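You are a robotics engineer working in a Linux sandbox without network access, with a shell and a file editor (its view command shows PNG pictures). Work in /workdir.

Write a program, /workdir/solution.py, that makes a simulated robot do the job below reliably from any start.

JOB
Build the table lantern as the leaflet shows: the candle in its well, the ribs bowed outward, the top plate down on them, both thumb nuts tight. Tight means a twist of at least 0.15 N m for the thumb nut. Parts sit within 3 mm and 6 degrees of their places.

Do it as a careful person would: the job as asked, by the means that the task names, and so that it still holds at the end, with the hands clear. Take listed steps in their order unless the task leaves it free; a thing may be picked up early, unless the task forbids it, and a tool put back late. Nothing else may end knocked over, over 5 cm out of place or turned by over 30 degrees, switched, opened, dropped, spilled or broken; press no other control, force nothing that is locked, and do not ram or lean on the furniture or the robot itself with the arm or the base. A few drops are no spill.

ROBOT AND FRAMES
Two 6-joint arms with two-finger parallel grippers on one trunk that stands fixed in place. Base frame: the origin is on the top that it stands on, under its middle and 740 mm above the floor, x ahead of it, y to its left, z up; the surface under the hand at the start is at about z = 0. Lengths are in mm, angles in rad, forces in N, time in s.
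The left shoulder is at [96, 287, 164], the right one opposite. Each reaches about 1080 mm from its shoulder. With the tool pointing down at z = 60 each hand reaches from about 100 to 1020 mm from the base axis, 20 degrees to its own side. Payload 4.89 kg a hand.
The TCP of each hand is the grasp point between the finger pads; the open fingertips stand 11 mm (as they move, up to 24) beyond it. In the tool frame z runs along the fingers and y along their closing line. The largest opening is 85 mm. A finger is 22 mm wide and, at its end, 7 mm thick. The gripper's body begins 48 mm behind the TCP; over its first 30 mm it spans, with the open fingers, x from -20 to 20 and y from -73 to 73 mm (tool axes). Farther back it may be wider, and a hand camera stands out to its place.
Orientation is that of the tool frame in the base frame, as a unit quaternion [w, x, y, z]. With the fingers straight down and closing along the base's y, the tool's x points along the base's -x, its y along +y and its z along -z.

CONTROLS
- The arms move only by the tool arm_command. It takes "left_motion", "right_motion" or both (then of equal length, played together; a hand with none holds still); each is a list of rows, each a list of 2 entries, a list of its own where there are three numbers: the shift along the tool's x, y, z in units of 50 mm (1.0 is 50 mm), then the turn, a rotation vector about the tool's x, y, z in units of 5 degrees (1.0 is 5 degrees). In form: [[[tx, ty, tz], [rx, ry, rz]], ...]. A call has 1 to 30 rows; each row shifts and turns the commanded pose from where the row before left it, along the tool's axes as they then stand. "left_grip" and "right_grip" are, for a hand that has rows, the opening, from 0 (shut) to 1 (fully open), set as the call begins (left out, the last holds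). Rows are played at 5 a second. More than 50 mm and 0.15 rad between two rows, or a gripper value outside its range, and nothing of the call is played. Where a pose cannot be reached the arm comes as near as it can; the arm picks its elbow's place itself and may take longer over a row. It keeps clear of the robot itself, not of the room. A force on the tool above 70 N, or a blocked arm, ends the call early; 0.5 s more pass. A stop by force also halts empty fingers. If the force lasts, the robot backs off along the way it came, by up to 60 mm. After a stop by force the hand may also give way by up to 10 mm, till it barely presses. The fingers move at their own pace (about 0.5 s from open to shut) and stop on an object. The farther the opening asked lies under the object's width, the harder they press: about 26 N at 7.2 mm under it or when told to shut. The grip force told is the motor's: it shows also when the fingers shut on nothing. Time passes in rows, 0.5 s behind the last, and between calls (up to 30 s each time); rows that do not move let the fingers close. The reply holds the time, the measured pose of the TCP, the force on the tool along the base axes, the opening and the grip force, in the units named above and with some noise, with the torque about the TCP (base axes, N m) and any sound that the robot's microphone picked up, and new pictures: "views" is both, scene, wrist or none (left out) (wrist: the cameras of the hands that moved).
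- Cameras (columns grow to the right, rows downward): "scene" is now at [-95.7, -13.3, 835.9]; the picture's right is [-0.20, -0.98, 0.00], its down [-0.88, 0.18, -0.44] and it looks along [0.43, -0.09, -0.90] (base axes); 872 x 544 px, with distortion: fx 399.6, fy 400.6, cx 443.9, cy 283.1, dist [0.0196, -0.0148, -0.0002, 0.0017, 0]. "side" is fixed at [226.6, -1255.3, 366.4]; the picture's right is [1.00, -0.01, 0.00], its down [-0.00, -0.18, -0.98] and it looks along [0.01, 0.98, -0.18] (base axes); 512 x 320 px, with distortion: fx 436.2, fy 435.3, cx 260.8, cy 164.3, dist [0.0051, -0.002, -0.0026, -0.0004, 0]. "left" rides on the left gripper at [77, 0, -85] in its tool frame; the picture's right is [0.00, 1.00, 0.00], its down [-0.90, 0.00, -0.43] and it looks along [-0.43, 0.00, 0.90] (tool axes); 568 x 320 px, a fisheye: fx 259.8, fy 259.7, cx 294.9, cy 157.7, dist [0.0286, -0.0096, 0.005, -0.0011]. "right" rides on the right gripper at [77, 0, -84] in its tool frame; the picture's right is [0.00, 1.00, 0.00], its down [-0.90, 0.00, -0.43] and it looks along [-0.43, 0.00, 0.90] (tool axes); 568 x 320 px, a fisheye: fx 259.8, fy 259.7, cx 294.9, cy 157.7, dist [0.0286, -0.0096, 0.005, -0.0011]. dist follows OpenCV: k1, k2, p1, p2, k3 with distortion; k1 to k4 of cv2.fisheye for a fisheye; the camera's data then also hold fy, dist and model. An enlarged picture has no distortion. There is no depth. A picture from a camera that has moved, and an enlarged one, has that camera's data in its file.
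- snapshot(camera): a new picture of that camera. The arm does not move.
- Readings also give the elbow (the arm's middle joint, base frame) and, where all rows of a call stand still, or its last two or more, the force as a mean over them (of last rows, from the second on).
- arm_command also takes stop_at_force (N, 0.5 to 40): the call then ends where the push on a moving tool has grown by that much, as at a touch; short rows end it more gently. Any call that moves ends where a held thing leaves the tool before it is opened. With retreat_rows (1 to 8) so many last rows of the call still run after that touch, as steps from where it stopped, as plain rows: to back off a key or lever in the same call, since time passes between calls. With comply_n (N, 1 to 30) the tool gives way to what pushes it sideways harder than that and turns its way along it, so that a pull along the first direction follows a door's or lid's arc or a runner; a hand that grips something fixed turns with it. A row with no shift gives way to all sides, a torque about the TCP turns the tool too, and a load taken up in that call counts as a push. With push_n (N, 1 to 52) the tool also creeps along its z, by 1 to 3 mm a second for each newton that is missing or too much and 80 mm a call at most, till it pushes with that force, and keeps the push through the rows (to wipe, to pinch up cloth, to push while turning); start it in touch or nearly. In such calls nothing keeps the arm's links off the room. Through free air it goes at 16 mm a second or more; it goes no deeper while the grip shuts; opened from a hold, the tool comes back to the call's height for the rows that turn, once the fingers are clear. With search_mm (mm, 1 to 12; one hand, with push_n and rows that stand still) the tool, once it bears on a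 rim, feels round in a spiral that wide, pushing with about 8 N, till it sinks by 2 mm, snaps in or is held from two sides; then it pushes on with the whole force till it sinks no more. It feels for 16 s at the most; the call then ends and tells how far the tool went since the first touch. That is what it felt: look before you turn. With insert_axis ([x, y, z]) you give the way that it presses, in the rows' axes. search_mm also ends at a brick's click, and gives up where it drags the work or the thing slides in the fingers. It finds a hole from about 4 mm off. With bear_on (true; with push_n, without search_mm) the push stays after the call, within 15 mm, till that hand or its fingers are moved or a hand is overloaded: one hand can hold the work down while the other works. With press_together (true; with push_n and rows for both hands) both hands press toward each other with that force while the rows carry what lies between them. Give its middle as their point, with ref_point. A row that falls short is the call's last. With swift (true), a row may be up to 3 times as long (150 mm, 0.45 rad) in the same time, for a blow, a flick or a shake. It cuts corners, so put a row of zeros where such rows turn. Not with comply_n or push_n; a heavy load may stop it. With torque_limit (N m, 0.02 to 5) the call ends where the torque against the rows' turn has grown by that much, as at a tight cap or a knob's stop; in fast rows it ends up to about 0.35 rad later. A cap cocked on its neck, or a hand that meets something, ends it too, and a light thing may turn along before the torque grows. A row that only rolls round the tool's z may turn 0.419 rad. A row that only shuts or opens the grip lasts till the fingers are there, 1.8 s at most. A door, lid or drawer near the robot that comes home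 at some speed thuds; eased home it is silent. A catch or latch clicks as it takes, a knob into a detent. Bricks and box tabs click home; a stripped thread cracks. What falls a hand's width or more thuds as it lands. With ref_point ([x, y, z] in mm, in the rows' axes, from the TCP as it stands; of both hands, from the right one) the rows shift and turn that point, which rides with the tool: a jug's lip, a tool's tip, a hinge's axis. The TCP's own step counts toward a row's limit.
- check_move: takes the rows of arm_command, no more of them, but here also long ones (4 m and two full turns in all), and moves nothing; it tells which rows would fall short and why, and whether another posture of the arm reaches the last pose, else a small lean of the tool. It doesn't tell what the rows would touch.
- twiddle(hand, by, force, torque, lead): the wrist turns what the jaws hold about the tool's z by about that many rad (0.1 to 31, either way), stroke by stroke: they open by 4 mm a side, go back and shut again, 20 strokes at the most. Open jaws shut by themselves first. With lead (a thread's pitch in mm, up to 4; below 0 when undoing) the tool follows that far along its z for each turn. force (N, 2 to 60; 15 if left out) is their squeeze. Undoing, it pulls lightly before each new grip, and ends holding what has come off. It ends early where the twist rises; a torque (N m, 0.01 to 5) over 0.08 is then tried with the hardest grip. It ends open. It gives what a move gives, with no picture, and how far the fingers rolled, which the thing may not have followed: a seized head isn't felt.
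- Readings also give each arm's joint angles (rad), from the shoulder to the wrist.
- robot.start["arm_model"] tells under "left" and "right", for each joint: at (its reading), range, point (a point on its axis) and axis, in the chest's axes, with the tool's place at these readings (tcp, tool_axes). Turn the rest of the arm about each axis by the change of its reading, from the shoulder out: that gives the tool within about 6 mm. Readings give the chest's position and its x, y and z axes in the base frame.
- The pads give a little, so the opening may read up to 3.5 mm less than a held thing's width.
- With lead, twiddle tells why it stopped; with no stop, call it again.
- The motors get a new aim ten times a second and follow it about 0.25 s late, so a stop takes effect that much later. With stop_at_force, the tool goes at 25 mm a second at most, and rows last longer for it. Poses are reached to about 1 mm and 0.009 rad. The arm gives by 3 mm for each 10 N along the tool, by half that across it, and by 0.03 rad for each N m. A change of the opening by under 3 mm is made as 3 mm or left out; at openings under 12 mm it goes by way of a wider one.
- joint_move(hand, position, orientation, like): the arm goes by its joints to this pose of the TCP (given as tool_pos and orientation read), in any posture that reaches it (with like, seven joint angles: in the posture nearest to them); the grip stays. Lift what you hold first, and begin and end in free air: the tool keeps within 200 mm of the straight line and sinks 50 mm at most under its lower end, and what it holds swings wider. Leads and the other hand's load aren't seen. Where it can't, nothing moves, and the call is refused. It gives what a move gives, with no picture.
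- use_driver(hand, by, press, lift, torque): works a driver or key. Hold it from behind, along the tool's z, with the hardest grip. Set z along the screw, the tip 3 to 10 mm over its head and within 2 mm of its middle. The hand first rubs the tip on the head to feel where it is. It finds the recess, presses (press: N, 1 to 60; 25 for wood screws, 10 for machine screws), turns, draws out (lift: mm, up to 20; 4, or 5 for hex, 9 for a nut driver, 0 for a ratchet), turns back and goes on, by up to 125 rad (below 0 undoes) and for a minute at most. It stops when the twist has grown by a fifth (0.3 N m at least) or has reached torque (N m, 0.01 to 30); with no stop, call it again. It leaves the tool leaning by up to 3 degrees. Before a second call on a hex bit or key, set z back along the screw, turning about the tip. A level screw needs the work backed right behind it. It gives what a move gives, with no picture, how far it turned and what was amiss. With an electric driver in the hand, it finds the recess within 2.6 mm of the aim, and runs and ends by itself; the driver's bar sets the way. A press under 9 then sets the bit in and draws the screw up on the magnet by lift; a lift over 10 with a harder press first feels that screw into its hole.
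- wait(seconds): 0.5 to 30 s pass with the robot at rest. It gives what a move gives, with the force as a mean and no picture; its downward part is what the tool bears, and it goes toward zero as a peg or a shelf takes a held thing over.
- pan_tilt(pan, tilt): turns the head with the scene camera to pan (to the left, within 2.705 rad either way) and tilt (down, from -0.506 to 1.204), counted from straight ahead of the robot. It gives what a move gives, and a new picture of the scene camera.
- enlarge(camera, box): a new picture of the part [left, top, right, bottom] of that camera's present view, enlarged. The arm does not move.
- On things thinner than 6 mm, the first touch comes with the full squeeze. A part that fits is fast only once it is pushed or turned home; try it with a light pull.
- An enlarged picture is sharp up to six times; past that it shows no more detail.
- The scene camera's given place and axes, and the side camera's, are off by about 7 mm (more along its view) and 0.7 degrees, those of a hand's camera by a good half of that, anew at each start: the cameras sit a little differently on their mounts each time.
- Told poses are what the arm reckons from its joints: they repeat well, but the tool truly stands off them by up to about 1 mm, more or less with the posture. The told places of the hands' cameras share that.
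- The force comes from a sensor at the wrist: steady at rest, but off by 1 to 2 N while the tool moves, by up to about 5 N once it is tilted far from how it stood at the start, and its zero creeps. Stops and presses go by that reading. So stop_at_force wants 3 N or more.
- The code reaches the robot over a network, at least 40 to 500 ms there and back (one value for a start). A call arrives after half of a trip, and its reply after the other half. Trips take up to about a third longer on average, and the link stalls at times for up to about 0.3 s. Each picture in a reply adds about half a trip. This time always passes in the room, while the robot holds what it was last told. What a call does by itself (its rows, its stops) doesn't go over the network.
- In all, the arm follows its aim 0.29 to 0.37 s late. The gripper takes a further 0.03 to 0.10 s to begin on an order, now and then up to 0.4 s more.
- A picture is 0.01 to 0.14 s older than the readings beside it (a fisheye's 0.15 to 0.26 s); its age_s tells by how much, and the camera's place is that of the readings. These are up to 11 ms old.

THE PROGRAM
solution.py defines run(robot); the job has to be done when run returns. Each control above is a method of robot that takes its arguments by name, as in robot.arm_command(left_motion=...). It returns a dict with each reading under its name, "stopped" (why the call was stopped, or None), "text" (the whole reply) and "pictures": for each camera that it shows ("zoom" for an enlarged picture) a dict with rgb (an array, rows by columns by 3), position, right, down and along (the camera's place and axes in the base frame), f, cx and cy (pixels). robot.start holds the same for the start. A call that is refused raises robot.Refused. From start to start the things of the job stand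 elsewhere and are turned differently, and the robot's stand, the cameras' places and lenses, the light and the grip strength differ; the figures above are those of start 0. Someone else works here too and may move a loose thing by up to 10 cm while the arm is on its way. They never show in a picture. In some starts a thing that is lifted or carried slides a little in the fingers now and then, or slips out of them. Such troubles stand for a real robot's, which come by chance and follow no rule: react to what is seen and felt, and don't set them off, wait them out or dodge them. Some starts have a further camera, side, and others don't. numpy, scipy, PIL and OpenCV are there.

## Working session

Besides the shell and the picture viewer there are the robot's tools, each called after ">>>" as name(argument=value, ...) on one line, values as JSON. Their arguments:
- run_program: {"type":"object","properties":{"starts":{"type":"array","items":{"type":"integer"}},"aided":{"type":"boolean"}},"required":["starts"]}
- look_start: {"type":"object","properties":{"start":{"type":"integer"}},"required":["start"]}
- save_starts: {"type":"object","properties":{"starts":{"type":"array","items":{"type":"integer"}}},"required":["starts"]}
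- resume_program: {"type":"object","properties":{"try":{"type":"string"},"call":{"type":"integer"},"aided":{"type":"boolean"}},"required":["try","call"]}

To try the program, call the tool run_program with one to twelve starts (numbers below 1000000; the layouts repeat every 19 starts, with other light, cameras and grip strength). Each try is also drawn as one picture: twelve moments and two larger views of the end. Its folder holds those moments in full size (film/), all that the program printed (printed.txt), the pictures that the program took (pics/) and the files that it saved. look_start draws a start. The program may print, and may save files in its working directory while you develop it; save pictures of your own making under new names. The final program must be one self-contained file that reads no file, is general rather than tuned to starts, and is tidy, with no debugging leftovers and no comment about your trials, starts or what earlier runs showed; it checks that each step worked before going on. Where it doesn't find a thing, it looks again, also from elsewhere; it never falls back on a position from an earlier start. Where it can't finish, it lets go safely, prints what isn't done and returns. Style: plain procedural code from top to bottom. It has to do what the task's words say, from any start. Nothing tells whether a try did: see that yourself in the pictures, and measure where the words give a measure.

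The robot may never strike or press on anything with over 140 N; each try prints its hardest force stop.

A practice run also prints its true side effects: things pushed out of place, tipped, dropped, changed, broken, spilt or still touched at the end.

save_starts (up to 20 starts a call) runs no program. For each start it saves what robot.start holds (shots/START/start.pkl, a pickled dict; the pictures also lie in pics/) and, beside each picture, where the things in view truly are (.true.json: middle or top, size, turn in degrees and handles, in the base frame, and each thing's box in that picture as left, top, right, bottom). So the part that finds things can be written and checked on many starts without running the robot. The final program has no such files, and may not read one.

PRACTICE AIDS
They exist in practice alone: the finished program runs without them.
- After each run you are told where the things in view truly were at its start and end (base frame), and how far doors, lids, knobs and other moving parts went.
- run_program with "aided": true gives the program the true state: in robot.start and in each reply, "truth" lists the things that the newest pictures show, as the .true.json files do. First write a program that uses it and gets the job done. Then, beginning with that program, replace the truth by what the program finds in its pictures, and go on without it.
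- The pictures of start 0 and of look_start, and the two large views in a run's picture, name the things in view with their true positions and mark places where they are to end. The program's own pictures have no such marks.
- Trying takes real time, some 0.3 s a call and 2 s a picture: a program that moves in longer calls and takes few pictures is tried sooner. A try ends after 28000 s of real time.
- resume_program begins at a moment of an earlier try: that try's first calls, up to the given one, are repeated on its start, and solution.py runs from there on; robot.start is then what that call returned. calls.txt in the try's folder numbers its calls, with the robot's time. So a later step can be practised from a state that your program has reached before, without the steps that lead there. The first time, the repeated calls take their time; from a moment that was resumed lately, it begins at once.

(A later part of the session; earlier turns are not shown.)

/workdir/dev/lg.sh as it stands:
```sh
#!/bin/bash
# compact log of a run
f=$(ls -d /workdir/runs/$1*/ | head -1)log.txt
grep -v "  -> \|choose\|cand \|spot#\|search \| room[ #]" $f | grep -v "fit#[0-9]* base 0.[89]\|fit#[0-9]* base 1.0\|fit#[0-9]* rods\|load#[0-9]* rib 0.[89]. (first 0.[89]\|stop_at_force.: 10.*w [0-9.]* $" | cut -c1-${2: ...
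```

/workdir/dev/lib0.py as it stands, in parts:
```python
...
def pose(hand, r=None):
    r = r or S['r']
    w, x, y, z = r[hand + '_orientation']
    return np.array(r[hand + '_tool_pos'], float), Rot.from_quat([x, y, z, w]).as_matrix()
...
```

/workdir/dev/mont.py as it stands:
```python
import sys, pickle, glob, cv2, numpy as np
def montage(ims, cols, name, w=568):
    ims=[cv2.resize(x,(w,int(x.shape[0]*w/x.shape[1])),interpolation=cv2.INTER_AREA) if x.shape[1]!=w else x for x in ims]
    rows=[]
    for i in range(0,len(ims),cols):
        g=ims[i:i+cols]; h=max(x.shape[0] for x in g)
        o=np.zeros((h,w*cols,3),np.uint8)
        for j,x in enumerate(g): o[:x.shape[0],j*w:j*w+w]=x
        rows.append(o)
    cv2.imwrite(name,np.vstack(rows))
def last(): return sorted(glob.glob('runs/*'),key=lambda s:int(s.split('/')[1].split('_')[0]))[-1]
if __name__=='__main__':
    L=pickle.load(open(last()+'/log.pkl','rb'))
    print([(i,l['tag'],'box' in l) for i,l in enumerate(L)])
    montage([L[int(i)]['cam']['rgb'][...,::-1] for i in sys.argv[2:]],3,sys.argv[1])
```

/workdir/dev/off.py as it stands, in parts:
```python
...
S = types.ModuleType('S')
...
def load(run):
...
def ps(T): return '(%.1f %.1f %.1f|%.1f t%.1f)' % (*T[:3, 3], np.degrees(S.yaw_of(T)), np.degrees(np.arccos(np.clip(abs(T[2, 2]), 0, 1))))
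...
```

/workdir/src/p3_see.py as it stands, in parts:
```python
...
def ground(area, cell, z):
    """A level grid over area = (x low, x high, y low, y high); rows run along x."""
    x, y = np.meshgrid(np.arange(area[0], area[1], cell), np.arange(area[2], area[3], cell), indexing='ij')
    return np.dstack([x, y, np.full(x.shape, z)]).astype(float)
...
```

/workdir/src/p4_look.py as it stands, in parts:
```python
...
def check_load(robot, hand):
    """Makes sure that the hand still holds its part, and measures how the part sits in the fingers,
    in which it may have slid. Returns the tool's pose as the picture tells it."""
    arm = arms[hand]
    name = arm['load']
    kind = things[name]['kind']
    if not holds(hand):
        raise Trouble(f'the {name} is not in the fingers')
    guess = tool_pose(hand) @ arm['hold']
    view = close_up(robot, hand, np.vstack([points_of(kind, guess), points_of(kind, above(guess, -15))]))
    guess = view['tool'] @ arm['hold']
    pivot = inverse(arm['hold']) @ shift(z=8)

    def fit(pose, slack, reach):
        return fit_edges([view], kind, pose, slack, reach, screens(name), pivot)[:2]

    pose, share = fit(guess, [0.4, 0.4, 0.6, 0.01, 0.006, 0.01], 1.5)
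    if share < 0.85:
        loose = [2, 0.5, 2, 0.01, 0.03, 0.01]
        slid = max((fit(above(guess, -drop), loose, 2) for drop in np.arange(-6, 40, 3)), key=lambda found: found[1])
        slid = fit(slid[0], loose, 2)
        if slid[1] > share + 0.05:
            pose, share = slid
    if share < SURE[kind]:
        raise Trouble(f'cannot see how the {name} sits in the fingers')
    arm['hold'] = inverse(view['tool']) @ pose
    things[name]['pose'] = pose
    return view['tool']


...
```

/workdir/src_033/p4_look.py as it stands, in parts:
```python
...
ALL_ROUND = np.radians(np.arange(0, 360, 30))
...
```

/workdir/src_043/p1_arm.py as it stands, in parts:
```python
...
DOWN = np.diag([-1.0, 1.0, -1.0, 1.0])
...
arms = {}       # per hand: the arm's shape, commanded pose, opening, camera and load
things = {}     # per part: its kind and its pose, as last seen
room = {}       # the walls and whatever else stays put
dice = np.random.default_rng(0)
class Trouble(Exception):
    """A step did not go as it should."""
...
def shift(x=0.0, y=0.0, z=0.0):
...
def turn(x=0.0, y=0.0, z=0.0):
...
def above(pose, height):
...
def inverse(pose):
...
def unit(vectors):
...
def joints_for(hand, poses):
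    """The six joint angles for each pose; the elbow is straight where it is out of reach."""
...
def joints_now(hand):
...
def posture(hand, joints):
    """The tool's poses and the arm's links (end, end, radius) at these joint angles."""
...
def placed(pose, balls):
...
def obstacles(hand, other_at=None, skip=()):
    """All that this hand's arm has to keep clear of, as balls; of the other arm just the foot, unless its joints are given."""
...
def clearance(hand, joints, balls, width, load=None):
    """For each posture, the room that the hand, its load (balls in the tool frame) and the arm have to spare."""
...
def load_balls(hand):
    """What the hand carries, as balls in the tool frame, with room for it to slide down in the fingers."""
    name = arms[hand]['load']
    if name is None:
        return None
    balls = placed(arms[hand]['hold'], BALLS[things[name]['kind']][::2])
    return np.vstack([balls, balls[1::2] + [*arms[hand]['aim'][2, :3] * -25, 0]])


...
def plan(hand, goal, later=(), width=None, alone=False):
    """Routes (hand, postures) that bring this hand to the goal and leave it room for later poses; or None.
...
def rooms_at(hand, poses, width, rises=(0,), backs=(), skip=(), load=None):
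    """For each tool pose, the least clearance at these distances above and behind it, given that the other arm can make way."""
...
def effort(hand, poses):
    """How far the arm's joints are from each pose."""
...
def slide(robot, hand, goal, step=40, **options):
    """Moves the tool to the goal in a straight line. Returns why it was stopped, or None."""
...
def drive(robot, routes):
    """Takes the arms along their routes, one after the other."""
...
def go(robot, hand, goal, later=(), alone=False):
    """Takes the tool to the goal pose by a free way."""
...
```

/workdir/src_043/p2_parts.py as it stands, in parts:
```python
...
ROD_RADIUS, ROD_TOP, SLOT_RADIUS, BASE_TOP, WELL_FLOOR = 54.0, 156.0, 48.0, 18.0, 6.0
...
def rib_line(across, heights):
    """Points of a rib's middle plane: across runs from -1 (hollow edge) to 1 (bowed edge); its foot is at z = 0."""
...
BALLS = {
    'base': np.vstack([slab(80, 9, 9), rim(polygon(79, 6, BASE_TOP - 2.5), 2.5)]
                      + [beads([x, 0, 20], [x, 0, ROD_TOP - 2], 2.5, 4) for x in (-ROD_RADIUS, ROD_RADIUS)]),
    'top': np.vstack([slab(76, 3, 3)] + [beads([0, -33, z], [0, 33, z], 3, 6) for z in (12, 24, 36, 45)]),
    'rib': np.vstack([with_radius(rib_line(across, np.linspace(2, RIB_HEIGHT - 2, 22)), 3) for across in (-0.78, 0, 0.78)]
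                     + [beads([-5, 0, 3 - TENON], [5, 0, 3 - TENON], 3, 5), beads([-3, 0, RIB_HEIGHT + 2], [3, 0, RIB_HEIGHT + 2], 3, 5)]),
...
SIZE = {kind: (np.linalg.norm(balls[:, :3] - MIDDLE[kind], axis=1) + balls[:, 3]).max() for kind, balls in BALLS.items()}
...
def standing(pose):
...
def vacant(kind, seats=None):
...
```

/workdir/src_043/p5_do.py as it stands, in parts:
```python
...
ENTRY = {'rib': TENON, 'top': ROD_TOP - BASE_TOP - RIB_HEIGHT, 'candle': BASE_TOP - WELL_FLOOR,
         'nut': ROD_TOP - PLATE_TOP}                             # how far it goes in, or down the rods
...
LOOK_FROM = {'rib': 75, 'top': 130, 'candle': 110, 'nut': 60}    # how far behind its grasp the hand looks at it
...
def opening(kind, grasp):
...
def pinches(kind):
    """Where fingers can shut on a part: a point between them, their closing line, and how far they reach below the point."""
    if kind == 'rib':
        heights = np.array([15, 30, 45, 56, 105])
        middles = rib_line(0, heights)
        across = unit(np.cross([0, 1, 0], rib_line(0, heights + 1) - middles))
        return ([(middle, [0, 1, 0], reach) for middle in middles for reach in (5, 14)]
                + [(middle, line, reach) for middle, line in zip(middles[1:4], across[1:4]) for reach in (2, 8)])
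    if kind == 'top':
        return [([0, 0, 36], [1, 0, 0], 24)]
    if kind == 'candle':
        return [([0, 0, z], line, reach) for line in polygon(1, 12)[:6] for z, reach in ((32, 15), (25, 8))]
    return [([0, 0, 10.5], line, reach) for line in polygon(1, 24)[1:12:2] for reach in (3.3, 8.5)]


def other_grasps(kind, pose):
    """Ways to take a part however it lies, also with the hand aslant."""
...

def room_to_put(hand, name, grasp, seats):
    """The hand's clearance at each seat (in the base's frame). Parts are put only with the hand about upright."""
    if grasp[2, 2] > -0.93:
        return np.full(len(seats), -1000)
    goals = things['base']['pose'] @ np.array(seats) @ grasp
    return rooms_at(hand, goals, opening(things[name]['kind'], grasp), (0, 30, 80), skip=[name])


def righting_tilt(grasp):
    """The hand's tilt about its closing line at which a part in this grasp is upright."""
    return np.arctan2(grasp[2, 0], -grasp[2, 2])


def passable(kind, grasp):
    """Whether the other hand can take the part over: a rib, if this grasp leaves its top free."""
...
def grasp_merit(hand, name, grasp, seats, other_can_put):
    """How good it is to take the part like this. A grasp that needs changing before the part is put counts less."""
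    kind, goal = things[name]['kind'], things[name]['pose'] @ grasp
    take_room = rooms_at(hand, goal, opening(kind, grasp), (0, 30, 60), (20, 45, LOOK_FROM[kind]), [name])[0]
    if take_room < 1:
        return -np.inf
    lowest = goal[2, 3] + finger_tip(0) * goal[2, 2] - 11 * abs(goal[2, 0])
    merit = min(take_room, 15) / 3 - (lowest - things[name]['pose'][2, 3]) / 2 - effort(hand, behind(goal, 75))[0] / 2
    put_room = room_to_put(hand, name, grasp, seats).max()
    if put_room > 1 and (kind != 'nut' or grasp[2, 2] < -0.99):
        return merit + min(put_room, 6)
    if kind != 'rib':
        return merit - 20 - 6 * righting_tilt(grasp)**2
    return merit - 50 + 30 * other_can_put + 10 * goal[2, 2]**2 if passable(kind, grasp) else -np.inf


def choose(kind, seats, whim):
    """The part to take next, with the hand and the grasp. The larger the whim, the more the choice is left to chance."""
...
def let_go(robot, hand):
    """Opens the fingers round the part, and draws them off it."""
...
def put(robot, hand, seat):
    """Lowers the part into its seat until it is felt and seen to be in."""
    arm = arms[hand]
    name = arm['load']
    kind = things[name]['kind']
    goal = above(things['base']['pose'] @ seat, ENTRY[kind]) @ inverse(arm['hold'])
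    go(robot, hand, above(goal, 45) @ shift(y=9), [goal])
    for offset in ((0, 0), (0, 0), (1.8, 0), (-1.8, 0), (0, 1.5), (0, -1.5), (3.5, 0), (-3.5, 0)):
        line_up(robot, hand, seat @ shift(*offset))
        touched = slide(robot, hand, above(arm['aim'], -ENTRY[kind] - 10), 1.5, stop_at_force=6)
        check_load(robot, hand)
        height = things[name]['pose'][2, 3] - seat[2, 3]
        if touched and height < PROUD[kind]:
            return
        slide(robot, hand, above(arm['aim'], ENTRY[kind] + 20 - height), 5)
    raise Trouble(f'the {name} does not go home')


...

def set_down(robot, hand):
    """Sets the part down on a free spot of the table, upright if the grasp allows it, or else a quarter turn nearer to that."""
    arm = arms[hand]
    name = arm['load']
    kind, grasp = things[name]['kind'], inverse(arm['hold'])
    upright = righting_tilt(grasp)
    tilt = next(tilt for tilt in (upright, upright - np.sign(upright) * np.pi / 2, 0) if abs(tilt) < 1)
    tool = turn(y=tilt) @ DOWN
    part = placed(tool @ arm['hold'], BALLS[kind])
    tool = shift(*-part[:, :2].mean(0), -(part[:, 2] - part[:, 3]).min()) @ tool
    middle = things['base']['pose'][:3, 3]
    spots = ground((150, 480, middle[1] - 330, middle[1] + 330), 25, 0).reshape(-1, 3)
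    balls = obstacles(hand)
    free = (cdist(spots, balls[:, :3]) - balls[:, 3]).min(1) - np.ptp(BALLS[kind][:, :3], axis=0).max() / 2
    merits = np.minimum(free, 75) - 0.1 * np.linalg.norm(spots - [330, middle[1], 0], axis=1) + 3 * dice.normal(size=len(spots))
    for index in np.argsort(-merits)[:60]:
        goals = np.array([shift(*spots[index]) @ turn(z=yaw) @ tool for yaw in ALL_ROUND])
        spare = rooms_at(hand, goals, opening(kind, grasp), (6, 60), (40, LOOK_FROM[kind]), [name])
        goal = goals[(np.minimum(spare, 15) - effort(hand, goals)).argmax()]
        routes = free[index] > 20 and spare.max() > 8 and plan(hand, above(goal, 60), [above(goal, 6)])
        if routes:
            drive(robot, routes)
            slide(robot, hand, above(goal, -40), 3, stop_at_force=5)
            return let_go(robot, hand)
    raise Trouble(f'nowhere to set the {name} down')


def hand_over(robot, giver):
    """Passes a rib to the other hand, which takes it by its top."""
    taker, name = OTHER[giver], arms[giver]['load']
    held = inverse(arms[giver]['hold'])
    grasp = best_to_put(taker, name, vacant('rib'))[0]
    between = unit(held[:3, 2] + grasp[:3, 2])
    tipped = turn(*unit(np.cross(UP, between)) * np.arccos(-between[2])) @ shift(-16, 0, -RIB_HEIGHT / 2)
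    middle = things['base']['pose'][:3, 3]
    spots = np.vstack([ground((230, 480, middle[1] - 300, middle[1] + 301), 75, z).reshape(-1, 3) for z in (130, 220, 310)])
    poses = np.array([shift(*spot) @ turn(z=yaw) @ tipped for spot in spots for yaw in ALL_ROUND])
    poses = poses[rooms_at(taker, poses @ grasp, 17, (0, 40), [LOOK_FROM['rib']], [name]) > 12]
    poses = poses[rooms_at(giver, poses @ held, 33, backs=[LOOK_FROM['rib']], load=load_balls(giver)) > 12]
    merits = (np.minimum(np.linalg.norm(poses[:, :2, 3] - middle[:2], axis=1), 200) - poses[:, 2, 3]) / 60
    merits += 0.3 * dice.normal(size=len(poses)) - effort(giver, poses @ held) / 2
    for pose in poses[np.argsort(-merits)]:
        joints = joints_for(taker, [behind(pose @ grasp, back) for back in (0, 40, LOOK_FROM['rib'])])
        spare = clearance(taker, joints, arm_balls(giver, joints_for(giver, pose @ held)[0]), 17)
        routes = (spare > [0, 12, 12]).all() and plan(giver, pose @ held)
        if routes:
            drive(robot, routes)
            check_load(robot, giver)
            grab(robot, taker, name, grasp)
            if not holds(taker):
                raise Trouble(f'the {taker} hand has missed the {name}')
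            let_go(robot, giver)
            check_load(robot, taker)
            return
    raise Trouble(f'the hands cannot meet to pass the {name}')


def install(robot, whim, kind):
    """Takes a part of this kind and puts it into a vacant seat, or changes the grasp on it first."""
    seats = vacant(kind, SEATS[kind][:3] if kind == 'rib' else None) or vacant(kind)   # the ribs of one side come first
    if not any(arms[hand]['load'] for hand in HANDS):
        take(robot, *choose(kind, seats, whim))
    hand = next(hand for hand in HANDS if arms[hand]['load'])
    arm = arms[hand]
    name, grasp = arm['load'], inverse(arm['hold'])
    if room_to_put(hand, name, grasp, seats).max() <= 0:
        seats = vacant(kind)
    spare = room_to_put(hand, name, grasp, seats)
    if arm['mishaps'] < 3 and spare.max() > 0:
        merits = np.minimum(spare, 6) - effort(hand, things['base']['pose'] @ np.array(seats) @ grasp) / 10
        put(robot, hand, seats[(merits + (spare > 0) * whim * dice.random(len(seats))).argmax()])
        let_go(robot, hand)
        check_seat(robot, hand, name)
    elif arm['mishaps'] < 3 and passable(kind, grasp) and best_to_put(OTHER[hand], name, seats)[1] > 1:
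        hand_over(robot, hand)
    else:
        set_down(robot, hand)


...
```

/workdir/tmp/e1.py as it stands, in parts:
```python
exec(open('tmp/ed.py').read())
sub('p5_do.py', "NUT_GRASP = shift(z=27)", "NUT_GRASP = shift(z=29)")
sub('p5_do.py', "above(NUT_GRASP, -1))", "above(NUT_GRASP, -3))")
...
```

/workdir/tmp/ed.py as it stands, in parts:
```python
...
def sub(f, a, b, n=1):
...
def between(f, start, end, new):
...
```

View /workdir/tmp/a.png

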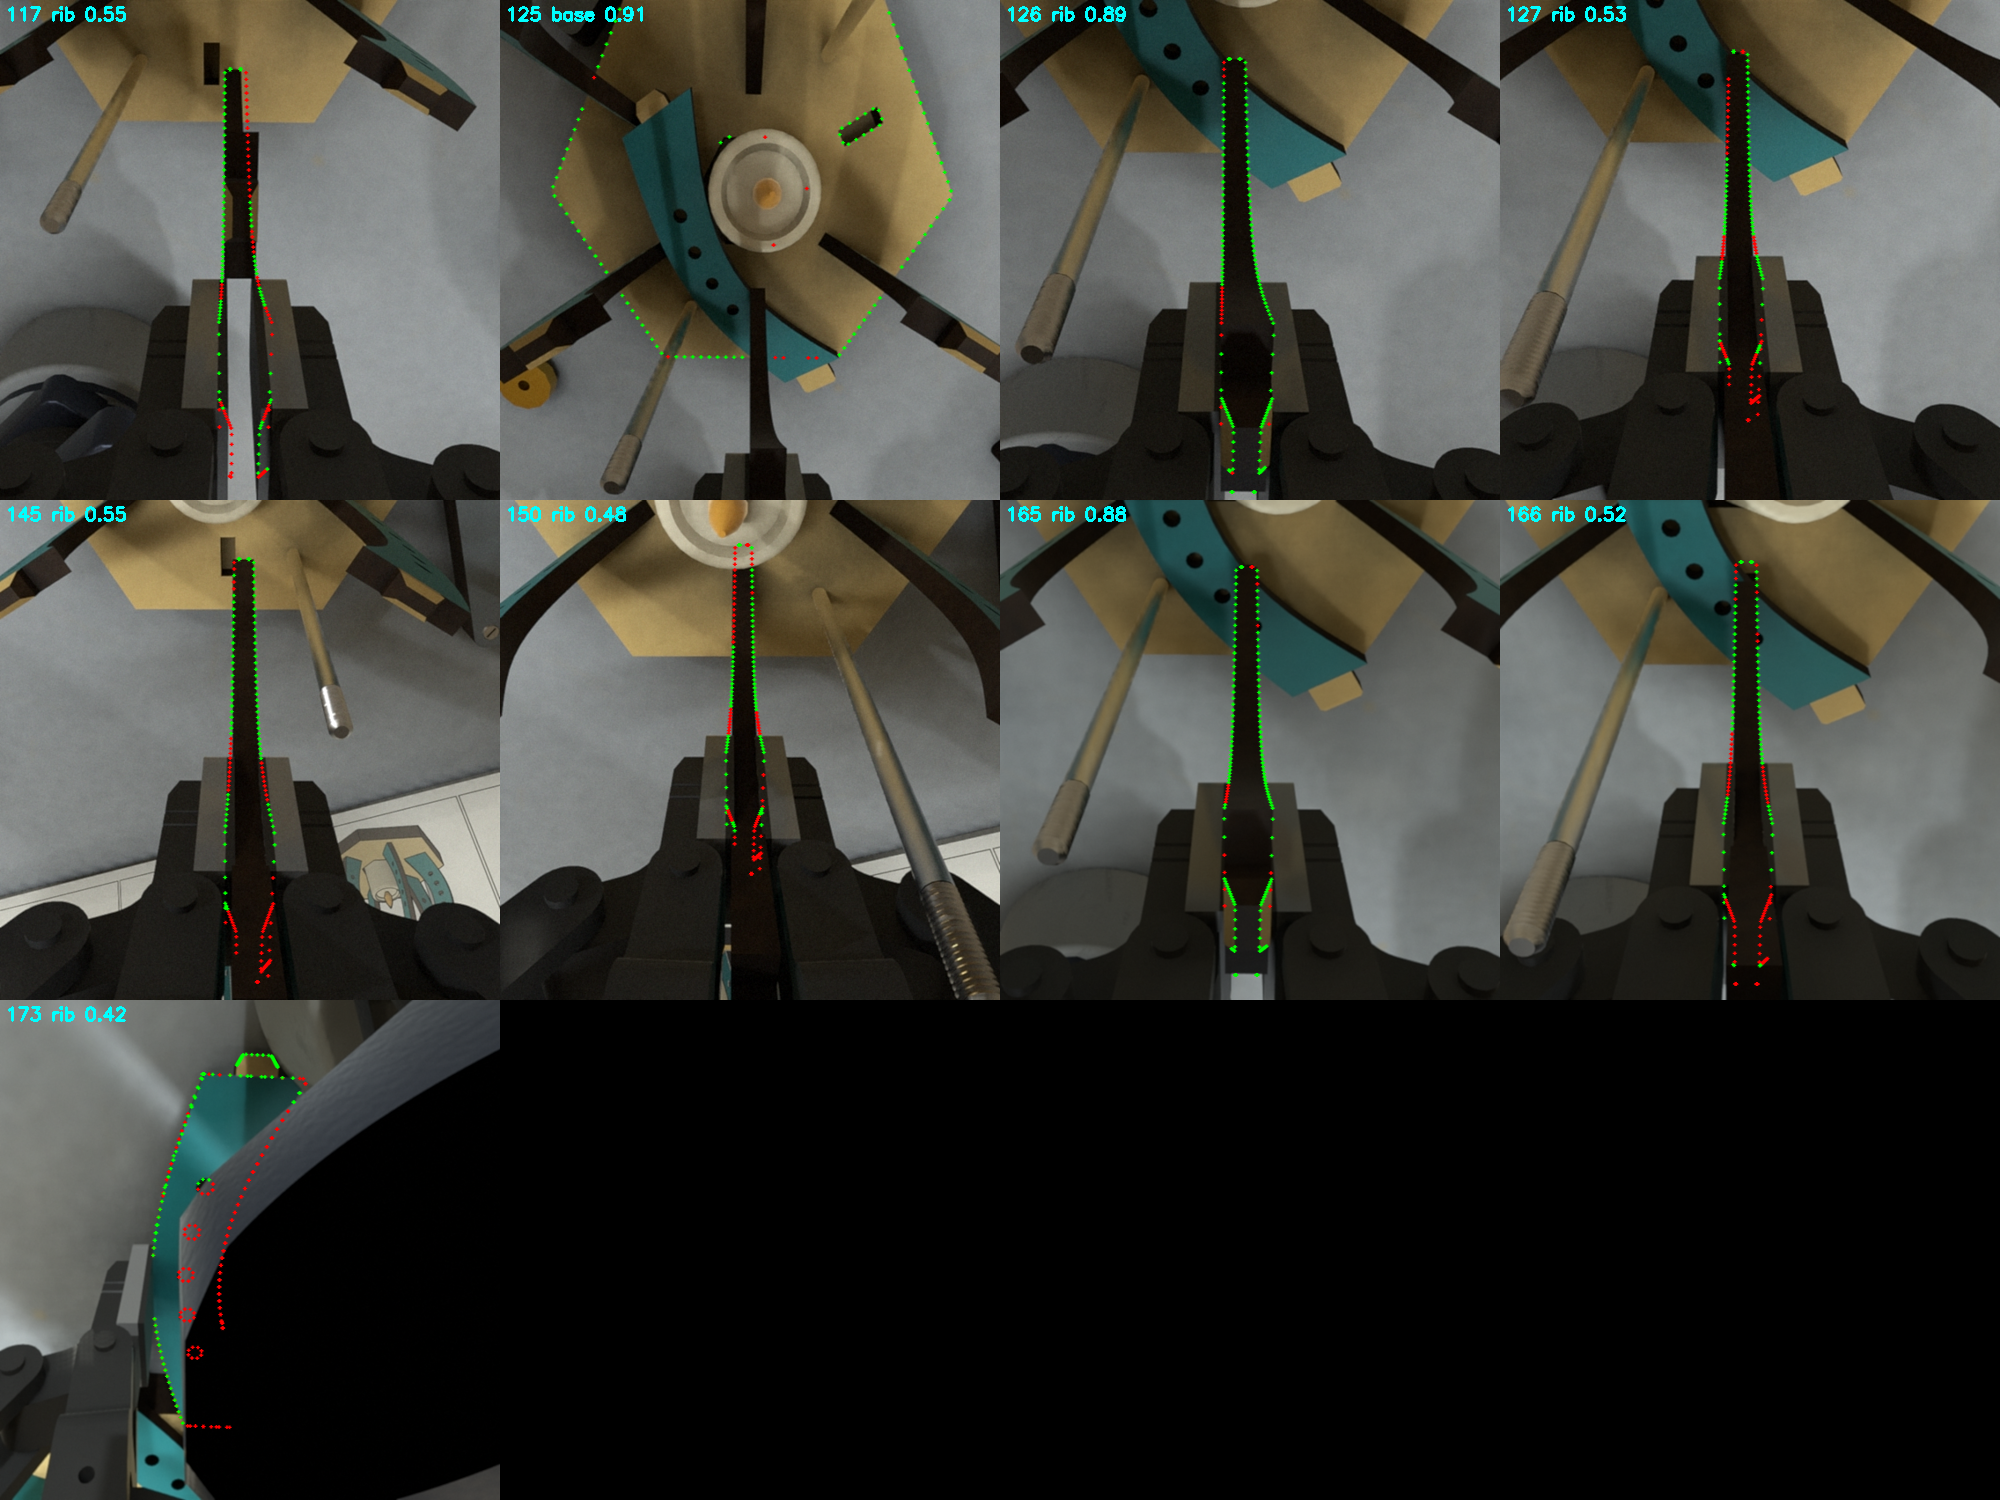

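```bash
cd /workdir; for f in runs/04[124]_*/log.txt; do n=$(grep -c "SLID\|slipped\|not in the fingers" $f); if [ $n -gt 0 ]; then echo "== $f"; awk '/ take | put |hand_over|set_down/{last=$0} /SLID|TROUBLE.*slipped|TROUBLE.*not in the fingers/{split(last,a," "); printf "   %s after %s %s@%s: ", $2, a[3], a[4], a[2]; if ($0 ~ /SLID/) {match($0,/load#[0-9]+ [a-z]+ [0-9.]+/); s=substr($0,RSTART,RLENGTH); match($0,/\[[^]]*\]/); print s, substr($0,RSTART,RLENGTH)} else print $4,$5,$6,$7,$8}' $f; fi; done 2>&1 | cut -c1-110
```

```text
== runs/041_start129/log.txt
   188 after put left@182: load#36 rib 0.96 [ 2.47  0.05 -3.98]
   279 after put right@275: load#56 rib 0.97 [  0.44  -0.08 -12.61]
   324 after put right@317: load#66 rib 0.89 [ 2.22 -0.32 -5.41]
   417 after put left@413: load#86 top 0.93 [ 0.03 -0.23 -7.25]
== runs/041_start130/log.txt
   194 after take right@176: the rib 2 has slipped
   601 after take right@587: the top has slipped out
== runs/042_start131/log.txt
   778 after put right@770: load#88 rib 0.92 [ 2.   -0.38 -3.69]
== runs/042_start132/log.txt
   109 after take right@64: the candle is not in
== runs/042_start134/log.txt
   173 after put right@171: load#28 rib 0.95 [ 3.58 -0.18 -5.99]
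   455 after take right@439: the nut 2 has slipped
== runs/042_start135/log.txt
   165 after put right@154: load#26 rib 0.86 [  4.96  -0.07 -26.74]
   217 after put right@205: load#36 rib 0.94 [ 1.6   0.06 -3.85]
   510 after take left@491: the nut 2 is not
== runs/042_start137/log.txt
   285 after put left@282: load#66 rib 0.90 [  0.37   0.25 -11.58]
   355 after put left@352: load#86 top 0.87 [ 0.14  0.1  -5.42]
== runs/042_start139/log.txt
   213 after put left@204: load#38 rib 0.96 [ -0.11  -0.07 -15.55]
   355 after put right@353: load#78 rib 0.89 [ -0.06   0.21 -14.31]
== runs/042_start140/log.txt
   221 after put left@214: load#56 rib 0.89 [ 1.75 -0.63 -3.19]
   253 after put left@250: load#66 rib 0.45 [  0.74  -0.56 -37.3 ]
   255 after put left@250: load#68 rib 0.68 [2.29 0.12 5.04]
   257 after put left@250: load#70 rib 0.89 [ 3.91 -0.48  3.49]
   262 after put left@250: load#71 rib 0.86 [ 4.31  0.43 -2.58]
== runs/044_start131/log.txt
   750 after take left@729: the rib 5 has slipped
   810 after take left@784: the rib 5 has slipped
   936 after put left@933: load#117 rib 0.55 [1.05 0.27 8.49]
   939 after put left@933: the rib 3 has slipped
   1020 after put left@1013: load#126 rib 0.89 [-1.8   0.52  5.67]
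   1065 after put left@1061: load#145 rib 0.55 [-1.62 -0.2   6.29]
   1198 after put right@1180: load#165 rib 0.88 [0.92 0.44 3.81]
== runs/044_start144/log.txt
   213 after put right@211: the rib 1 has slipped
   455 after hand_over left@428: load#59 rib 0.96 [ 0.55 -0.28 -3.14]
   510 after put right@502: load#70 rib 0.93 [ 1.56 -0.14 -2.65]
   552 after put right@540: load#80 rib 0.90 [ 1.82  0.06 -3.14]
   589 after put left@586: load#90 rib 0.62 [  3.97  -0.12 -37.41]
   592 after put left@586: load#92 rib 0.76 [1.95 0.09 4.13]
   594 after put left@586: load#94 rib 0.87 [3.01 0.12 3.62]
   634 after take right@618: the top is not in
   702 after put right@696: load#108 top 0.93 [ 0.12 -0.07 -3.97]
== runs/044_start145/log.txt
   385 after put left@382: the rib 1 has slipped
   508 after put right@489: load#46 rib 0.93 [ 5.66 -0.05 -2.57]
   622 after put left@616: load#66 rib 0.93 [ 3.83 -0.49 -6.33]
== runs/044_start147/log.txt
   158 after take right@136: load#17 candle 0.94 [-1.19  0.67 -2.62]
   468 after put left@465: load#88 top 0.80 [ 0.02  0.15 -5.87]
== runs/044_start163/log.txt
   119 after put right@110: load#18 candle 0.77 [ 0.02 -0.07 -4.02]
   223 after put right@218: load#46 rib 0.84 [ 2.82 -0.15 -5.14]
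   303 after put right@291: load#66 rib 0.84 [ 1.88  0.14 -4.71]
== runs/044_start164/log.txt
   372 after put left@368: load#56 rib 0.88 [ 2.61  0.09 -4.72]
   417 after put left@410: load#66 rib 0.95 [ 1.93 -0.02 -3.83]
   542 after take right@519: the nut 1 is not
   609 after put right@606: load#103 nut 0.93 [ 0.26 -0.8  -6.81]
```

```bash
cd /workdir; dev/lg.sh 044_start144 150 | awk '/rib 1 has slipped/{f=1} f' | head -48; cat dev/x7.py dev/mkstate.py
```

```text
 127  213  TROUBLE the rib 1 has slipped out of the fingers
 127  213 recover 
 129  216  find_again  rib 1
 129  216   look_over  [409.77 169.12   0.  ] 300 [3.14 3.67 4.19]
 131  221   look_over  [409.77 169.12   0.  ] 300 [5.24 5.76 0.  ]
 134  230   look_over  [409.77 169.12   0.  ] 300 [1.05 1.57 2.09]
 136  233   sift#8 3 0.75(344 284 4 t90) 0.38(334 299 64 t21)
 136  233   look_over  [344.42 284.02   4.34] 222.17 [1.05 1.57 2.09]
 138  246   look_over  [344.42 284.02   4.34] 222.17 [3.14 3.67 4.19]
 140  252   look_over  [344.42 284.02   4.34] 222.17 [5.24 5.76 0.  ]
 143  261   sift#9 3 0.98(343 284 4 t90) 0.55(335 315 4 t88)
 143  261   made out#46 rib 1 0.80 (346.0 228.3 3.4|9.5 t89.8) axis [-0.16  0.99 -0.  ]
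 143  261 take  right rib 1 (15.9 -22.3 55.9|-4.2 t89.8)
 146  279  fit#47 rib 0.74 (345.9 228.4 3.3|9.6 t89.8) [-0.08  0.04  0.16] [ 0.02 -0.15  0.01]
 150  286   load#48 rib 0.77 (first 0.74) (346.7 228.3 3.3|10.1 t89.9) [ 0.64  0.12 -0.25] [ 0.09 -0.41 -0.01] 
 152  290 hand_over  right
 157  307  fit#50 rib 0.75 (462.7 141.7 87.0|30.0 t44.9) [ 1.04 -0.04 -0.04] [-0.01 -0.09  0.09]
 160  313  let_go  right
 164  318 put  left (-41.6 24.0 18.0|150.0 t0.0)
 164  318  TROUBLE the left arm has no free way
 164  318 recover 
 168  326 put  left (-41.6 24.0 18.0|150.0 t0.0)
 168  326  TROUBLE the left arm has no free way
 168  326 recover 
 170  330 put  left (-41.6 24.0 18.0|150.0 t0.0)
 170  330  TROUBLE the left arm has no free way
 170  330 recover 
 172  333 set_down  left
 175  346  play left {'stop_at_force': 5} (156.9 -227.5 115.8|120.0 t0.3) short [ 1.26  0.38 39.25] F [-0.4, -0.1, 1.0] w 5.9 stopped in row 23 (left 
 175  346  let_go  left
 178  351 take  left rib 1 (20.0 0.0 105.0|180.0 t0.0)
 181  355  fit#52 rib 0.15 (146.8 -208.5 10.7|-55.1 t0.4) [-1.49  1.46  0.  ] [-0.   -0.04  4.88]
 181  355  fit#53 rib 0.17 (147.7 -210.2 10.7|-54.1 t0.4) [ 1.92 -0.29  0.01] [ 0.   -0.    0.99]
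 181  355  TROUBLE the rib 1 is not where it was
 181  355 recover 
 184  360  find_again  rib 1
 184  360   look_over  [ 146.29 -210.52    0.  ] 300 [2.62 3.14 3.67]
 187  365   look_over  [ 146.29 -210.52    0.  ] 300 [4.71 5.24 5.76]
 189  368   look_over  [ 146.29 -210.52    0.  ] 300 [0.52 1.05 1.57]
 192  375   sift#10 3 0.38(189 -284 20 t89) 0.24(204 -310 22 t101) 0.15(174 -257 25 t106)
 192  375   look_over  [ 189.27 -284.88   20.04] 230.02 [4.71 5.24 5.76]
 194  389   look_over  [ 189.27 -284.88   20.04] 230.02 [0.52 1.05 1.57]
 196  392   look_over  [ 189.27 -284.88   20.04] 230.02 [2.62 3.14 3.67]
 198  398   sift#11 3 0.53(191 -286 19 t86) 0.33(208 -312 21 t100) 0.28(176 -261 26 t108)
 198  398   made out#54 rib 1 0.89 (161.8 -237.5 25.6|-60.5 t88.5) axis [ 0.51 -0.86  0.03]
 198  398 take  left rib 1 (0.9 -0.0 30.3|-180.0 t88.5)
 201  418  fit#55 rib 0.90 (161.7 -236.9 25.6|-60.2 t88.5) [ 0.02  0.21 -0.49] [0.04 0.   0.01]
 205  424   load#56 rib 0.79 (first 0.78) (161.7 -237.0 25.5|-59.3 t88.4) [ 0.02 -0.03 -0.01] [-0.21  0.   -0.  ] 

def drop(robot, kind, seats, low, high):
    hand, name, grasp = choose(kind, seats, 0)
    take(robot, hand, name, grasp)
    start, base = things[name]['pose'][:3, 3], things['base']['pose'][:3, 3]
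    for k in range(30):
        u = dice.random() ** 1.5
        goal = arms[hand]['aim'].copy()
        goal[:2, 3] += u * (base - start)[:2] + dice.normal(size=2) * 12
        goal[2, 3] += dice.uniform(low, high)
        routes = rooms_at(hand, goal, arms[hand]['width'], load=load_balls(hand))[0] > 3 and plan(hand, goal)
        if routes: break
    drive(robot, routes)
    arms[hand]['load'] = None
    _p('DROP', name, _ps(things[name]['pose']))
    set_fingers(robot, hand, opening(kind, grasp) - 6)
    rise(robot, hand, 100)
    thing = things.pop(name)
    x, y, _ = thing['pose'][:3, 3]
    views, zooms = [], []
    for k in range(4):
        h = look_over(robot, (x, y, 0), 300, ALL_ROUND[3 * k:3 * k + 3])
        if h:
            views.append(snapshot(robot, h))
            tr = [t for t in _truth[_calls[0] - 0 if _calls[0] in _truth else max(_truth)] if {'rib': 'rib', 'nut': 'nut', 'candle': 'candle', 'top': 'top plate'}[kind] in t['name']]
            known = [apply(t['pose'], {'rib': [6, 0, 57], 'nut': [0, 0, 8]}[kind]) for t in things.values() if t['kind'] == kind] + _fallen
            tr = [t for t in tr if all(np.linalg.norm(t['centre'] - q) > 14 for q in known)]
            if tr:
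                r = {'rib': 72, 'nut': 16, 'candle': 40, 'top': 80}[kind]
                zooms.append((tr[0], close_up(robot, h, tr[0]['centre'] + r * np.vstack([polygon(1, 8), [[0, 0, 0.5]]]))))
    if zooms: _fallen.append(np.array(zooms[0][0]['centre'])); print(name, 'from', thing['pose'][:3, 3].round(), {k: zooms[0][0][k] for k in ('centre', 'tilt', 'foot_top_z')})
    else: print(name, 'unseen')
    _drops.append(dict(name=name, kind=kind, last=thing['pose'], views=views, zooms=zooms, things=copy.deepcopy(things), room=copy.deepcopy(room), mount={h: arms[h]['mount'] for h in HANDS}))
    if zooms: room['fixed']['fallen ' + name] = np.array([[*zooms[0][0]['centre'], {'rib': 50, 'nut': 13, 'candle': 30, 'top': 60}[kind]]])

_drops, _fallen = [], []
def run(robot):
    global dice
    dice = np.random.default_rng(int(abs(robot.start['left_tool_pos'][0] + robot.start['pictures']['left']['rgb'].sum())))
    get_ready(robot)
    survey(robot)
    for kind, low, high in (('nut', 0, 170), ('nut', 0, 170), ('candle', 0, 130), ('rib', -30, 100)):
        try: drop(robot, kind, SEATS[kind], low, high)
        except Trouble as e:
            print(kind, e)
            for h in HANDS: arms[h]['load'] = None; rise(robot, h, 100)
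    for d in _drops:
        for v in d['views']: v.pop('tones', None)
    pickle.dump(_drops, open('drops.pkl', 'wb'))
# usage: mkstate.py RUN [CALL]  -> dev/state.py with the program's state at that call (default: the end)
import sys, pickle, zlib, base64, glob, numpy as np
L = pickle.load(open(glob.glob(f'/workdir/runs/{sys.argv[1]}*')[0] + '/log.pkl', 'rb'))
print('states at', list(L['states']), 'end', L['calls'])
call = int(sys.argv[2]) if len(sys.argv) > 2 else L['calls']
st = L['states'][call][:3] if call != L['calls'] else (L['arms'], L['things'], L['room'])
for a in st[0].values(): a['lens'] = dict(a['lens'], rgb=np.zeros((320, 568, 3), np.uint8))
open('/workdir/dev/state.py', 'w').write(f'''
FIRST_CALL = {call}
def restore(robot):
    import pickle, zlib, base64
    for d, v in zip((arms, things, room), pickle.loads(zlib.decompress(base64.b64decode({base64.b64encode(zlib.compress(pickle.dumps(st)))!r})))): d.update(v)
    note(robot.wait(seconds=0.5))
''')
```

```bash
cd /workdir; cat > dev/t18.py <<'E'
import sys; sys.path.insert(0,'/workdir/dev')
from off import *
import copy
L=load('044_start144')
def state(L, call):
    for d,v in zip((S.arms,S.things,S.room,S.readings), copy.deepcopy(L['states'][call])): d.clear(); d.update(v)
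print(list(L['states']))
state(L,168)
hand='left'; arm=S.arms[hand]
print(ps(arm['aim']), S.joints_now('left'), ps(S.arms['right']['aim']), S.joints_now('right'), ps(S.inverse(arm['hold'])))
for seat in S.vacant('rib'):
    goal=S.above(S.things['base']['pose']@seat, S.ENTRY['rib'])@S.inverse(arm['hold'])
    g=S.above(goal,45)@S.shift(y=9)
    print(ps(seat), S.room_to_put(hand,arm['load'],S.inverse(arm['hold']),[seat]), S.joints_for(hand,g), S.clearance(hand,S.joints_for(hand,g),S.obstacles(hand),6,S.load_balls(hand)), S.clearance(hand,S.joints_for(hand,g),S.obstacles(hand),6), S.plan(hand,g,[goal]) is not None)
E
python3 dev/t18.py
```

```text
[39, 67, 92, 117, 127, 143, 164, 168, 170, 178, 181, 198, 236, 263, 289, 327, 335, 350, 377, 404, 431, 487, 548, 564]
(442.8 215.9 280.0|-150.0 t44.9) [-0.27 -0.49  2.35  2.1   0.82  0.35] (507.8 92.3 280.0|115.9 t45.0) [0.39 0.37 1.45 1.68 0.79 1.43] (20.1 -0.0 105.1|180.0 t0.3)
(-41.6 24.0 18.0|150.0 t0.0) [2.45] [[ 0.95 -0.04  2.05  2.01  1.57 -2.69]] [-3.35] [10.6] False
(-41.6 -24.0 18.0|-150.0 t0.0) [2.16] [[ 1.01  0.12  1.89  2.01  1.57 -1.58]] [22.49] [22.49] True
(-0.0 -48.0 18.0|-90.0 t0.0) [51.48] [[ 0.94  0.22  1.76  1.99  1.57 -0.6 ]] [26.41] [64.47] True
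(41.6 -24.0 18.0|-30.0 t0.0) [2.45] [[0.82 0.19 1.8  1.99 1.58 0.32]] [-3.35] [10.6] False
```

```bash
cd /workdir; python3 - <<'E'
exec(open('tmp/ed.py').read())
sub('p1_arm.py', """    \"\"\"What the hand carries, as balls in the tool frame, with room for it to slide down in the fingers.\"\"\"""", """    \"\"\"What the hand carries, as balls in the tool frame, with room for it to slide in the fingers.\"\"\"""")
sub('p1_arm.py', "balls[1::2] + [*arms[hand]['aim'][2, :3] * -25, 0]])", "balls[1::2] + [0, 0, 25, 0]])")
sub('p4_look.py', """        slid = max((fit(above(guess, -drop), loose, 2) for drop in np.arange(-6, 40, 3)), key=lambda found: found[1])
        slid = fit(slid[0], loose, 2)
        if slid[1] > share + 0.05:""", """        slid = max((fit(above(guess, -drop), loose, 2) for drop in np.arange(-30, 46, 3)), key=lambda found: found[1])
        for _ in range(3):
            slid = fit(slid[0], loose, 2)
        if slid[1] > share + 0.05:""")
sub('p5_do.py', """        heights = np.array([15, 30, 45, 56, 105])
        middles = rib_line(0, heights)
        across = unit(np.cross([0, 1, 0], rib_line(0, heights + 1) - middles))
        return ([(middle, [0, 1, 0], reach) for middle in middles for reach in (5, 14)]
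                + [(middle, line, reach) for middle, line in zip(middles[1:4], across[1:4]) for reach in (2, 8)])""",
"""        heights = np.array([5, 15, 30, 45, 56, 75, 90, 105, 115])
        middles = rib_line(0, heights)
        across = unit(np.cross([0, 1, 0], rib_line(0, heights + 1) - middles))
        return ([(middle, [0, 1, 0], reach) for middle in middles for reach in (5, 14)]
                + [(middle, line, reach) for middle, line in zip(middles, across) for reach in (2, 8)])""")
between('p5_do.py', "def room_to_put(", "def righting_tilt(", '''def covered(name, seat):
    """Whether another part lies in this one's way into the seat."""
    own = placed(things['base']['pose'] @ seat, BALLS[things[name]['kind']])
    others = [placed(thing['pose'], BALLS[thing['kind']]) for other, thing in things.items() if other != name and 'seat' not in thing]
    return any((cdist(own[:, :2], balls[:, :2]) - own[:, 3:] - balls[:, 3]).min() < 0 for balls in others if balls[:, 2].max() > BASE_TOP)


def room_to_put(hand, name, grasp, seats):
    """The hand's clearance at each seat (in the base's frame). Parts are put only with the hand about upright."""
    if grasp[2, 2] > -0.93:
        return np.full(len(seats), -1000)
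    goals = things['base']['pose'] @ np.array(seats) @ grasp
    spare = rooms_at(hand, goals, opening(things[name]['kind'], grasp), (0, 30, 80), skip=[name])
    return np.where([covered(name, seat) for seat in seats], -1000, spare)


''')
sub('p5_do.py', """    return merit - 50 + 30 * other_can_put + 10 * goal[2, 2]**2 if passable(kind, grasp) else -np.inf
""", """    if passable(kind, grasp):
        return merit - 50 + 30 * other_can_put + 10 * goal[2, 2]**2 - abs(grasp[2, 3] - 45) / 10
    return -np.inf if standing(things[name]['pose']) else merit - 80
""")
sub('p5_do.py', """    go(robot, hand, above(goal, 45) @ shift(y=9), [goal])
""", """    beside = [above(goal, 45) @ shift(y=aside) for aside in (9, -9)]   # from where the seat shows next to the part
    go(robot, hand, beside[np.minimum(rooms_at(hand, beside, arm['width'], load=load_balls(hand)), 8).argmax()], [goal])
""")
between('p5_do.py', "def set_down(", "def hand_over(", '''def set_down(robot, hand):
    """Sets the part down on a free spot of the table: upright if it can stand and the grasp allows it, or else lying."""
    arm = arms[hand]
    name = arm['load']
    kind, grasp = things[name]['kind'], inverse(arm['hold'])
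    upright = righting_tilt(grasp)
    tilts = (upright, upright - np.sign(upright) * np.pi / 2, 0)[kind == 'rib':]
    tool = turn(y=next(tilt for tilt in tilts if abs(tilt) < 1)) @ DOWN
    load = placed(arm['hold'], BALLS[kind])
    part = placed(tool, load)
    tool = shift(*-part[:, :2].mean(0), -(part[:, 2] - part[:, 3]).min()) @ tool
    middle = things['base']['pose'][:3, 3]
    spots = ground((120, 520, middle[1] - 330, middle[1] + 330), 25, 0).reshape(-1, 3)
    balls = obstacles(hand)
    free = np.minimum((cdist(spots, balls[:, :3]) - balls[:, 3]).min(1), (room['walls'] - spots[:, :2]).min(1))
    merits = np.minimum(free, SIZE[kind] + 75) - 0.1 * np.linalg.norm(spots - [330, middle[1], 0], axis=1)
    for index in np.argsort(3 * dice.normal(size=len(spots)) - merits)[:80]:
        goals = np.array([shift(*spots[index]) @ turn(z=yaw) @ tool for yaw in ALL_ROUND])
        spare = rooms_at(hand, goals, opening(kind, grasp), (6, 60), (40, LOOK_FROM[kind]), [name], load)
        goal = goals[(np.minimum(spare, 20) - effort(hand, goals)).argmax()]
        routes = spare.max() > 8 and plan(hand, above(goal, 60), [above(goal, 6)])
        if routes:
            drive(robot, routes)
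            slide(robot, hand, above(goal, -40), 3, stop_at_force=5)
            return let_go(robot, hand)
    raise Trouble(f'nowhere to set the {name} down')


''')
sub('p5_do.py', """    if room_to_put(hand, name, grasp, seats).max() <= 0:
        seats = vacant(kind)""", """    if arm['mishaps'] > 1 or room_to_put(hand, name, grasp, seats).max() <= 0:
        seats = vacant(kind)""")
E
cat > dev/t18.py <<'E'
import sys; sys.path.insert(0,'/workdir/dev')
from off import *
import copy
def state(L, call):
    for d,v in zip((S.arms,S.things,S.room,S.readings), copy.deepcopy(L['states'][call])): d.clear(); d.update(v)
L=load('044_start131')
print(list(L['states']))
state(L,455)
name='rib 3'; pose=S.things[name]['pose']; seats=S.vacant('rib')
print([S.covered('rib 4', s) for s in seats], [S.covered('rib 3', s) for s in seats])
t=time.time()
G=S.other_grasps('rib',pose)
R=[(S.rooms_at(h, pose@g, S.opening('rib',g), (0,30,60), (20,45,75), [name])[0], h, g) for g in G for h in S.HANDS]
R.sort(key=lambda r:-r[0]); print(len(R), time.time()-t)
for r in R[:10]: print('%.1f'%r[0], r[1], ps(r[2]), 'tool', ps(pose@r[2]), S.passable('rib',r[2]))
t=time.time(); c=S.choose('rib',seats,0); print(c[:2], ps(c[2]), time.time()-t)
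state(L,629)
class Rb: pass
S.drive=lambda *a: print('drive', ps(S.posture(a[1][1][0], a[1][1][1][-1])[0][0])); S.slide=lambda *a,**k: None; S.let_go=lambda *a: None
S.set_down(None,'right')
E
python3 dev/t18.py
```

```text
[57, 116, 181, 227, 252, 276, 305, 334, 344, 359, 368, 383, 423, 438, 455, 510, 528, 545, 570, 593, 610, 618, 622, 626, 628, 629, 630, 631, 632, 633, 635, 637, 639, 641, 643, 645, 647, 649, 651, 653, 655, 657, 659, 661, 663]
[True, False] [False, False]
360 2.482577323913574
5.4 left (-0.1 24.1 -0.3|62.2 t57.1) tool (167.6 26.8 43.1|107.1 t46.9) True
3.9 left (4.1 24.1 9.8|63.4 t57.0) tool (166.1 37.4 44.9|105.4 t46.8) True
0.7 left (3.7 18.2 8.8|63.4 t57.0) tool (167.2 37.5 39.1|105.4 t46.8) True
0.5 left (9.9 24.2 25.0|68.1 t56.7) tool (164.4 53.3 47.9|99.8 t46.7) True
0.4 left (-0.5 18.2 -1.2|62.2 t57.1) tool (168.7 26.9 37.2|107.1 t46.9) True
0.0 left (2.0 25.0 4.9|-148.8 t77.9) tool (166.7 32.1 44.9|-79.4 t25.3) True
0.0 right (2.0 25.0 4.9|-148.8 t77.9) tool (166.7 32.1 44.9|-79.4 t25.3) True
-1.0 left (1.7 19.1 4.0|-148.8 t77.9) tool (167.8 32.2 39.0|-79.4 t25.3) True
-1.0 right (1.7 19.1 4.0|-148.8 t77.9) tool (167.8 32.2 39.0|-79.4 t25.3) True
-2.0 left (14.1 24.3 40.3|-103.0 t56.8) tool (164.2 68.9 51.0|-89.1 t46.4) True
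('left', 'rib 3') (-0.1 24.1 -0.3|62.2 t57.1) 2.951784372329712Traceback (most recent call last):
  File "/workdir/dev/t18.py", line 20, in <module>
    S.set_down(None,'right')
    ~~~~~~~~~~^^^^^^^^^^^^^^
  File "src", line 1600, in set_down
S.Trouble: nowhere to set the rib 4 down
```

```bash
cd /workdir; cat > dev/t19.py <<'E'
import sys; sys.path.insert(0,'/workdir/dev')
from off import *
import copy
def state(L, call):
    for d,v in zip((S.arms,S.things,S.room,S.readings), copy.deepcopy(L['states'][call])): d.clear(); d.update(v)
L=load('044_start131')
state(L,629)
a=S.arms['right']; g=S.inverse(a['hold']); print(g, S.righting_tilt(g), a['width'], ps(a['aim']))
print({k: v[:, :3].mean(0) for k,v in S.room['fixed'].items()}, S.room['floor'])
ra=S.rooms_at; pl=S.plan
def r2(*a,**k):
    r=ra(*a,**k); print(ps(a[1][0]), r.max().round(1), end=' ; '); return r
def p2(*a,**k):
    r=pl(*a,**k); print('plan', r is not None); return r
S.rooms_at=r2; S.plan=p2
S.drive=lambda *a: print('drive'); S.slide=lambda *a,**k: None; S.let_go=lambda *a: None
try: S.set_down(None,'right')
except Exception as e: print(e)
E
python3 dev/t19.py | cut -c1-1500
```

```text
[[ 0.04 -1.    0.   15.84]
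 [ 0.16  0.   -0.99 16.67]
 [ 0.99  0.04  0.16 54.15]
 [ 0.    0.    0.    1.  ]] 1.7317072807443927 23.2 (237.8 -131.7 280.0|123.6 t49.6)
{'mast': array([-59.5,   0. , 412. ]), 'leaflet 0': array([512.78,  67.52, 132.  ]), 'rack 1': array([220.58, 220.31,  13.16]), 'rack 2': array([309.98, 219.96,  13.16]), 'rack 3': array([ 265.29, -120.78,   13.16]), 'rack 4': array([ 310.53, -120.98,   13.16]), 'rack 5': array([ 220.12, -120.66,   13.16]), 'rack 6': array([265.55, 220.23,  13.16])} 0.0
(474.4 419.5 19.7|180.0 t9.2) -17.5 ; (499.4 419.5 19.7|180.0 t9.2) -42.9 ; (449.4 419.5 19.7|180.0 t9.2) 0.8 ; (424.4 419.5 19.7|180.0 t9.2) 6.1 ; (424.4 394.5 19.7|180.0 t9.2) 6.1 ; (449.4 394.5 19.7|180.0 t9.2) 5.8 ; (399.4 394.5 19.7|180.0 t9.2) 6.1 ; (474.4 394.5 19.7|180.0 t9.2) -11.8 ; (499.4 394.5 19.7|180.0 t9.2) -30.3 ; (399.4 419.5 19.7|180.0 t9.2) 6.1 ; (399.4 369.5 19.7|180.0 t9.2) 6.1 ; (374.4 369.5 19.7|180.0 t9.2) 6.1 ; (349.4 344.5 19.7|180.0 t9.2) 6.1 ; (449.4 369.5 19.7|180.0 t9.2) 6.1 ; (474.4 369.5 19.7|180.0 t9.2) -9.6 ; (349.4 19.5 19.7|180.0 t9.2) 6.1 ; (499.4 369.5 19.7|180.0 t9.2) -28.1 ; (349.4 44.5 19.7|180.0 t9.2) 6.1 ; (424.4 369.5 19.7|180.0 t9.2) 6.1 ; (349.4 69.5 19.7|180.0 t9.2) 6.1 ; (349.4 -5.5 19.7|180.0 t9.2) 6.1 ; (374.4 344.5 19.7|180.0 t9.2) 6.1 ; (349.4 94.5 19.7|180.0 t9.2) 6.1 ; (324.4 319.5 19.7|180.0 t9.2) 6.1 ; (324.4 344.5 19.7|180.0 t9.2) 6.1 ; (324.4 -5.5 19.7|180.0 t9.2) 6.1 ; (374.4 394.5 19.7|180.0 t9.2) 6.1 ; (124.4 -205.5 19.7|180.0 t9.2) 6.1 ; (349.4 -30.5 19.7|180.0 t9.2) 6.1 ; (349.4 119.5 19.7|180.0 t9.2) 6.1 ; (124.4 244.5 19.7|180.0 t9.2) 6.1 ; (374.4 419.5 19.7|180.0 t9.2) 6.1 ; (224.4 344.5 19.7|180.0 t9.2) 5.0 ; (299.4 -30.5 19.7|180.0 t9.2) 6.1 ; (324.4 -30.5 19.7|180.0 t9.2) 6.1 ; (124.4 -130.5 19.7|180.0 t9.2) 6.1 ; (124.4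 -105.5 19.7|180.0 t9.2) 6.1 ; (349.4 319.5 19.7|180.0 t9.2) 6.1 ; (449.4 344.5 19.7|180.0 t9.2) 6.1 ; (274.4 319.5 19.7|180.0 t9.2) 6.1 ; (349.4 369.5 19.7|180.0 t9.2) 6.1 ; (224.4 319.5 19.
```

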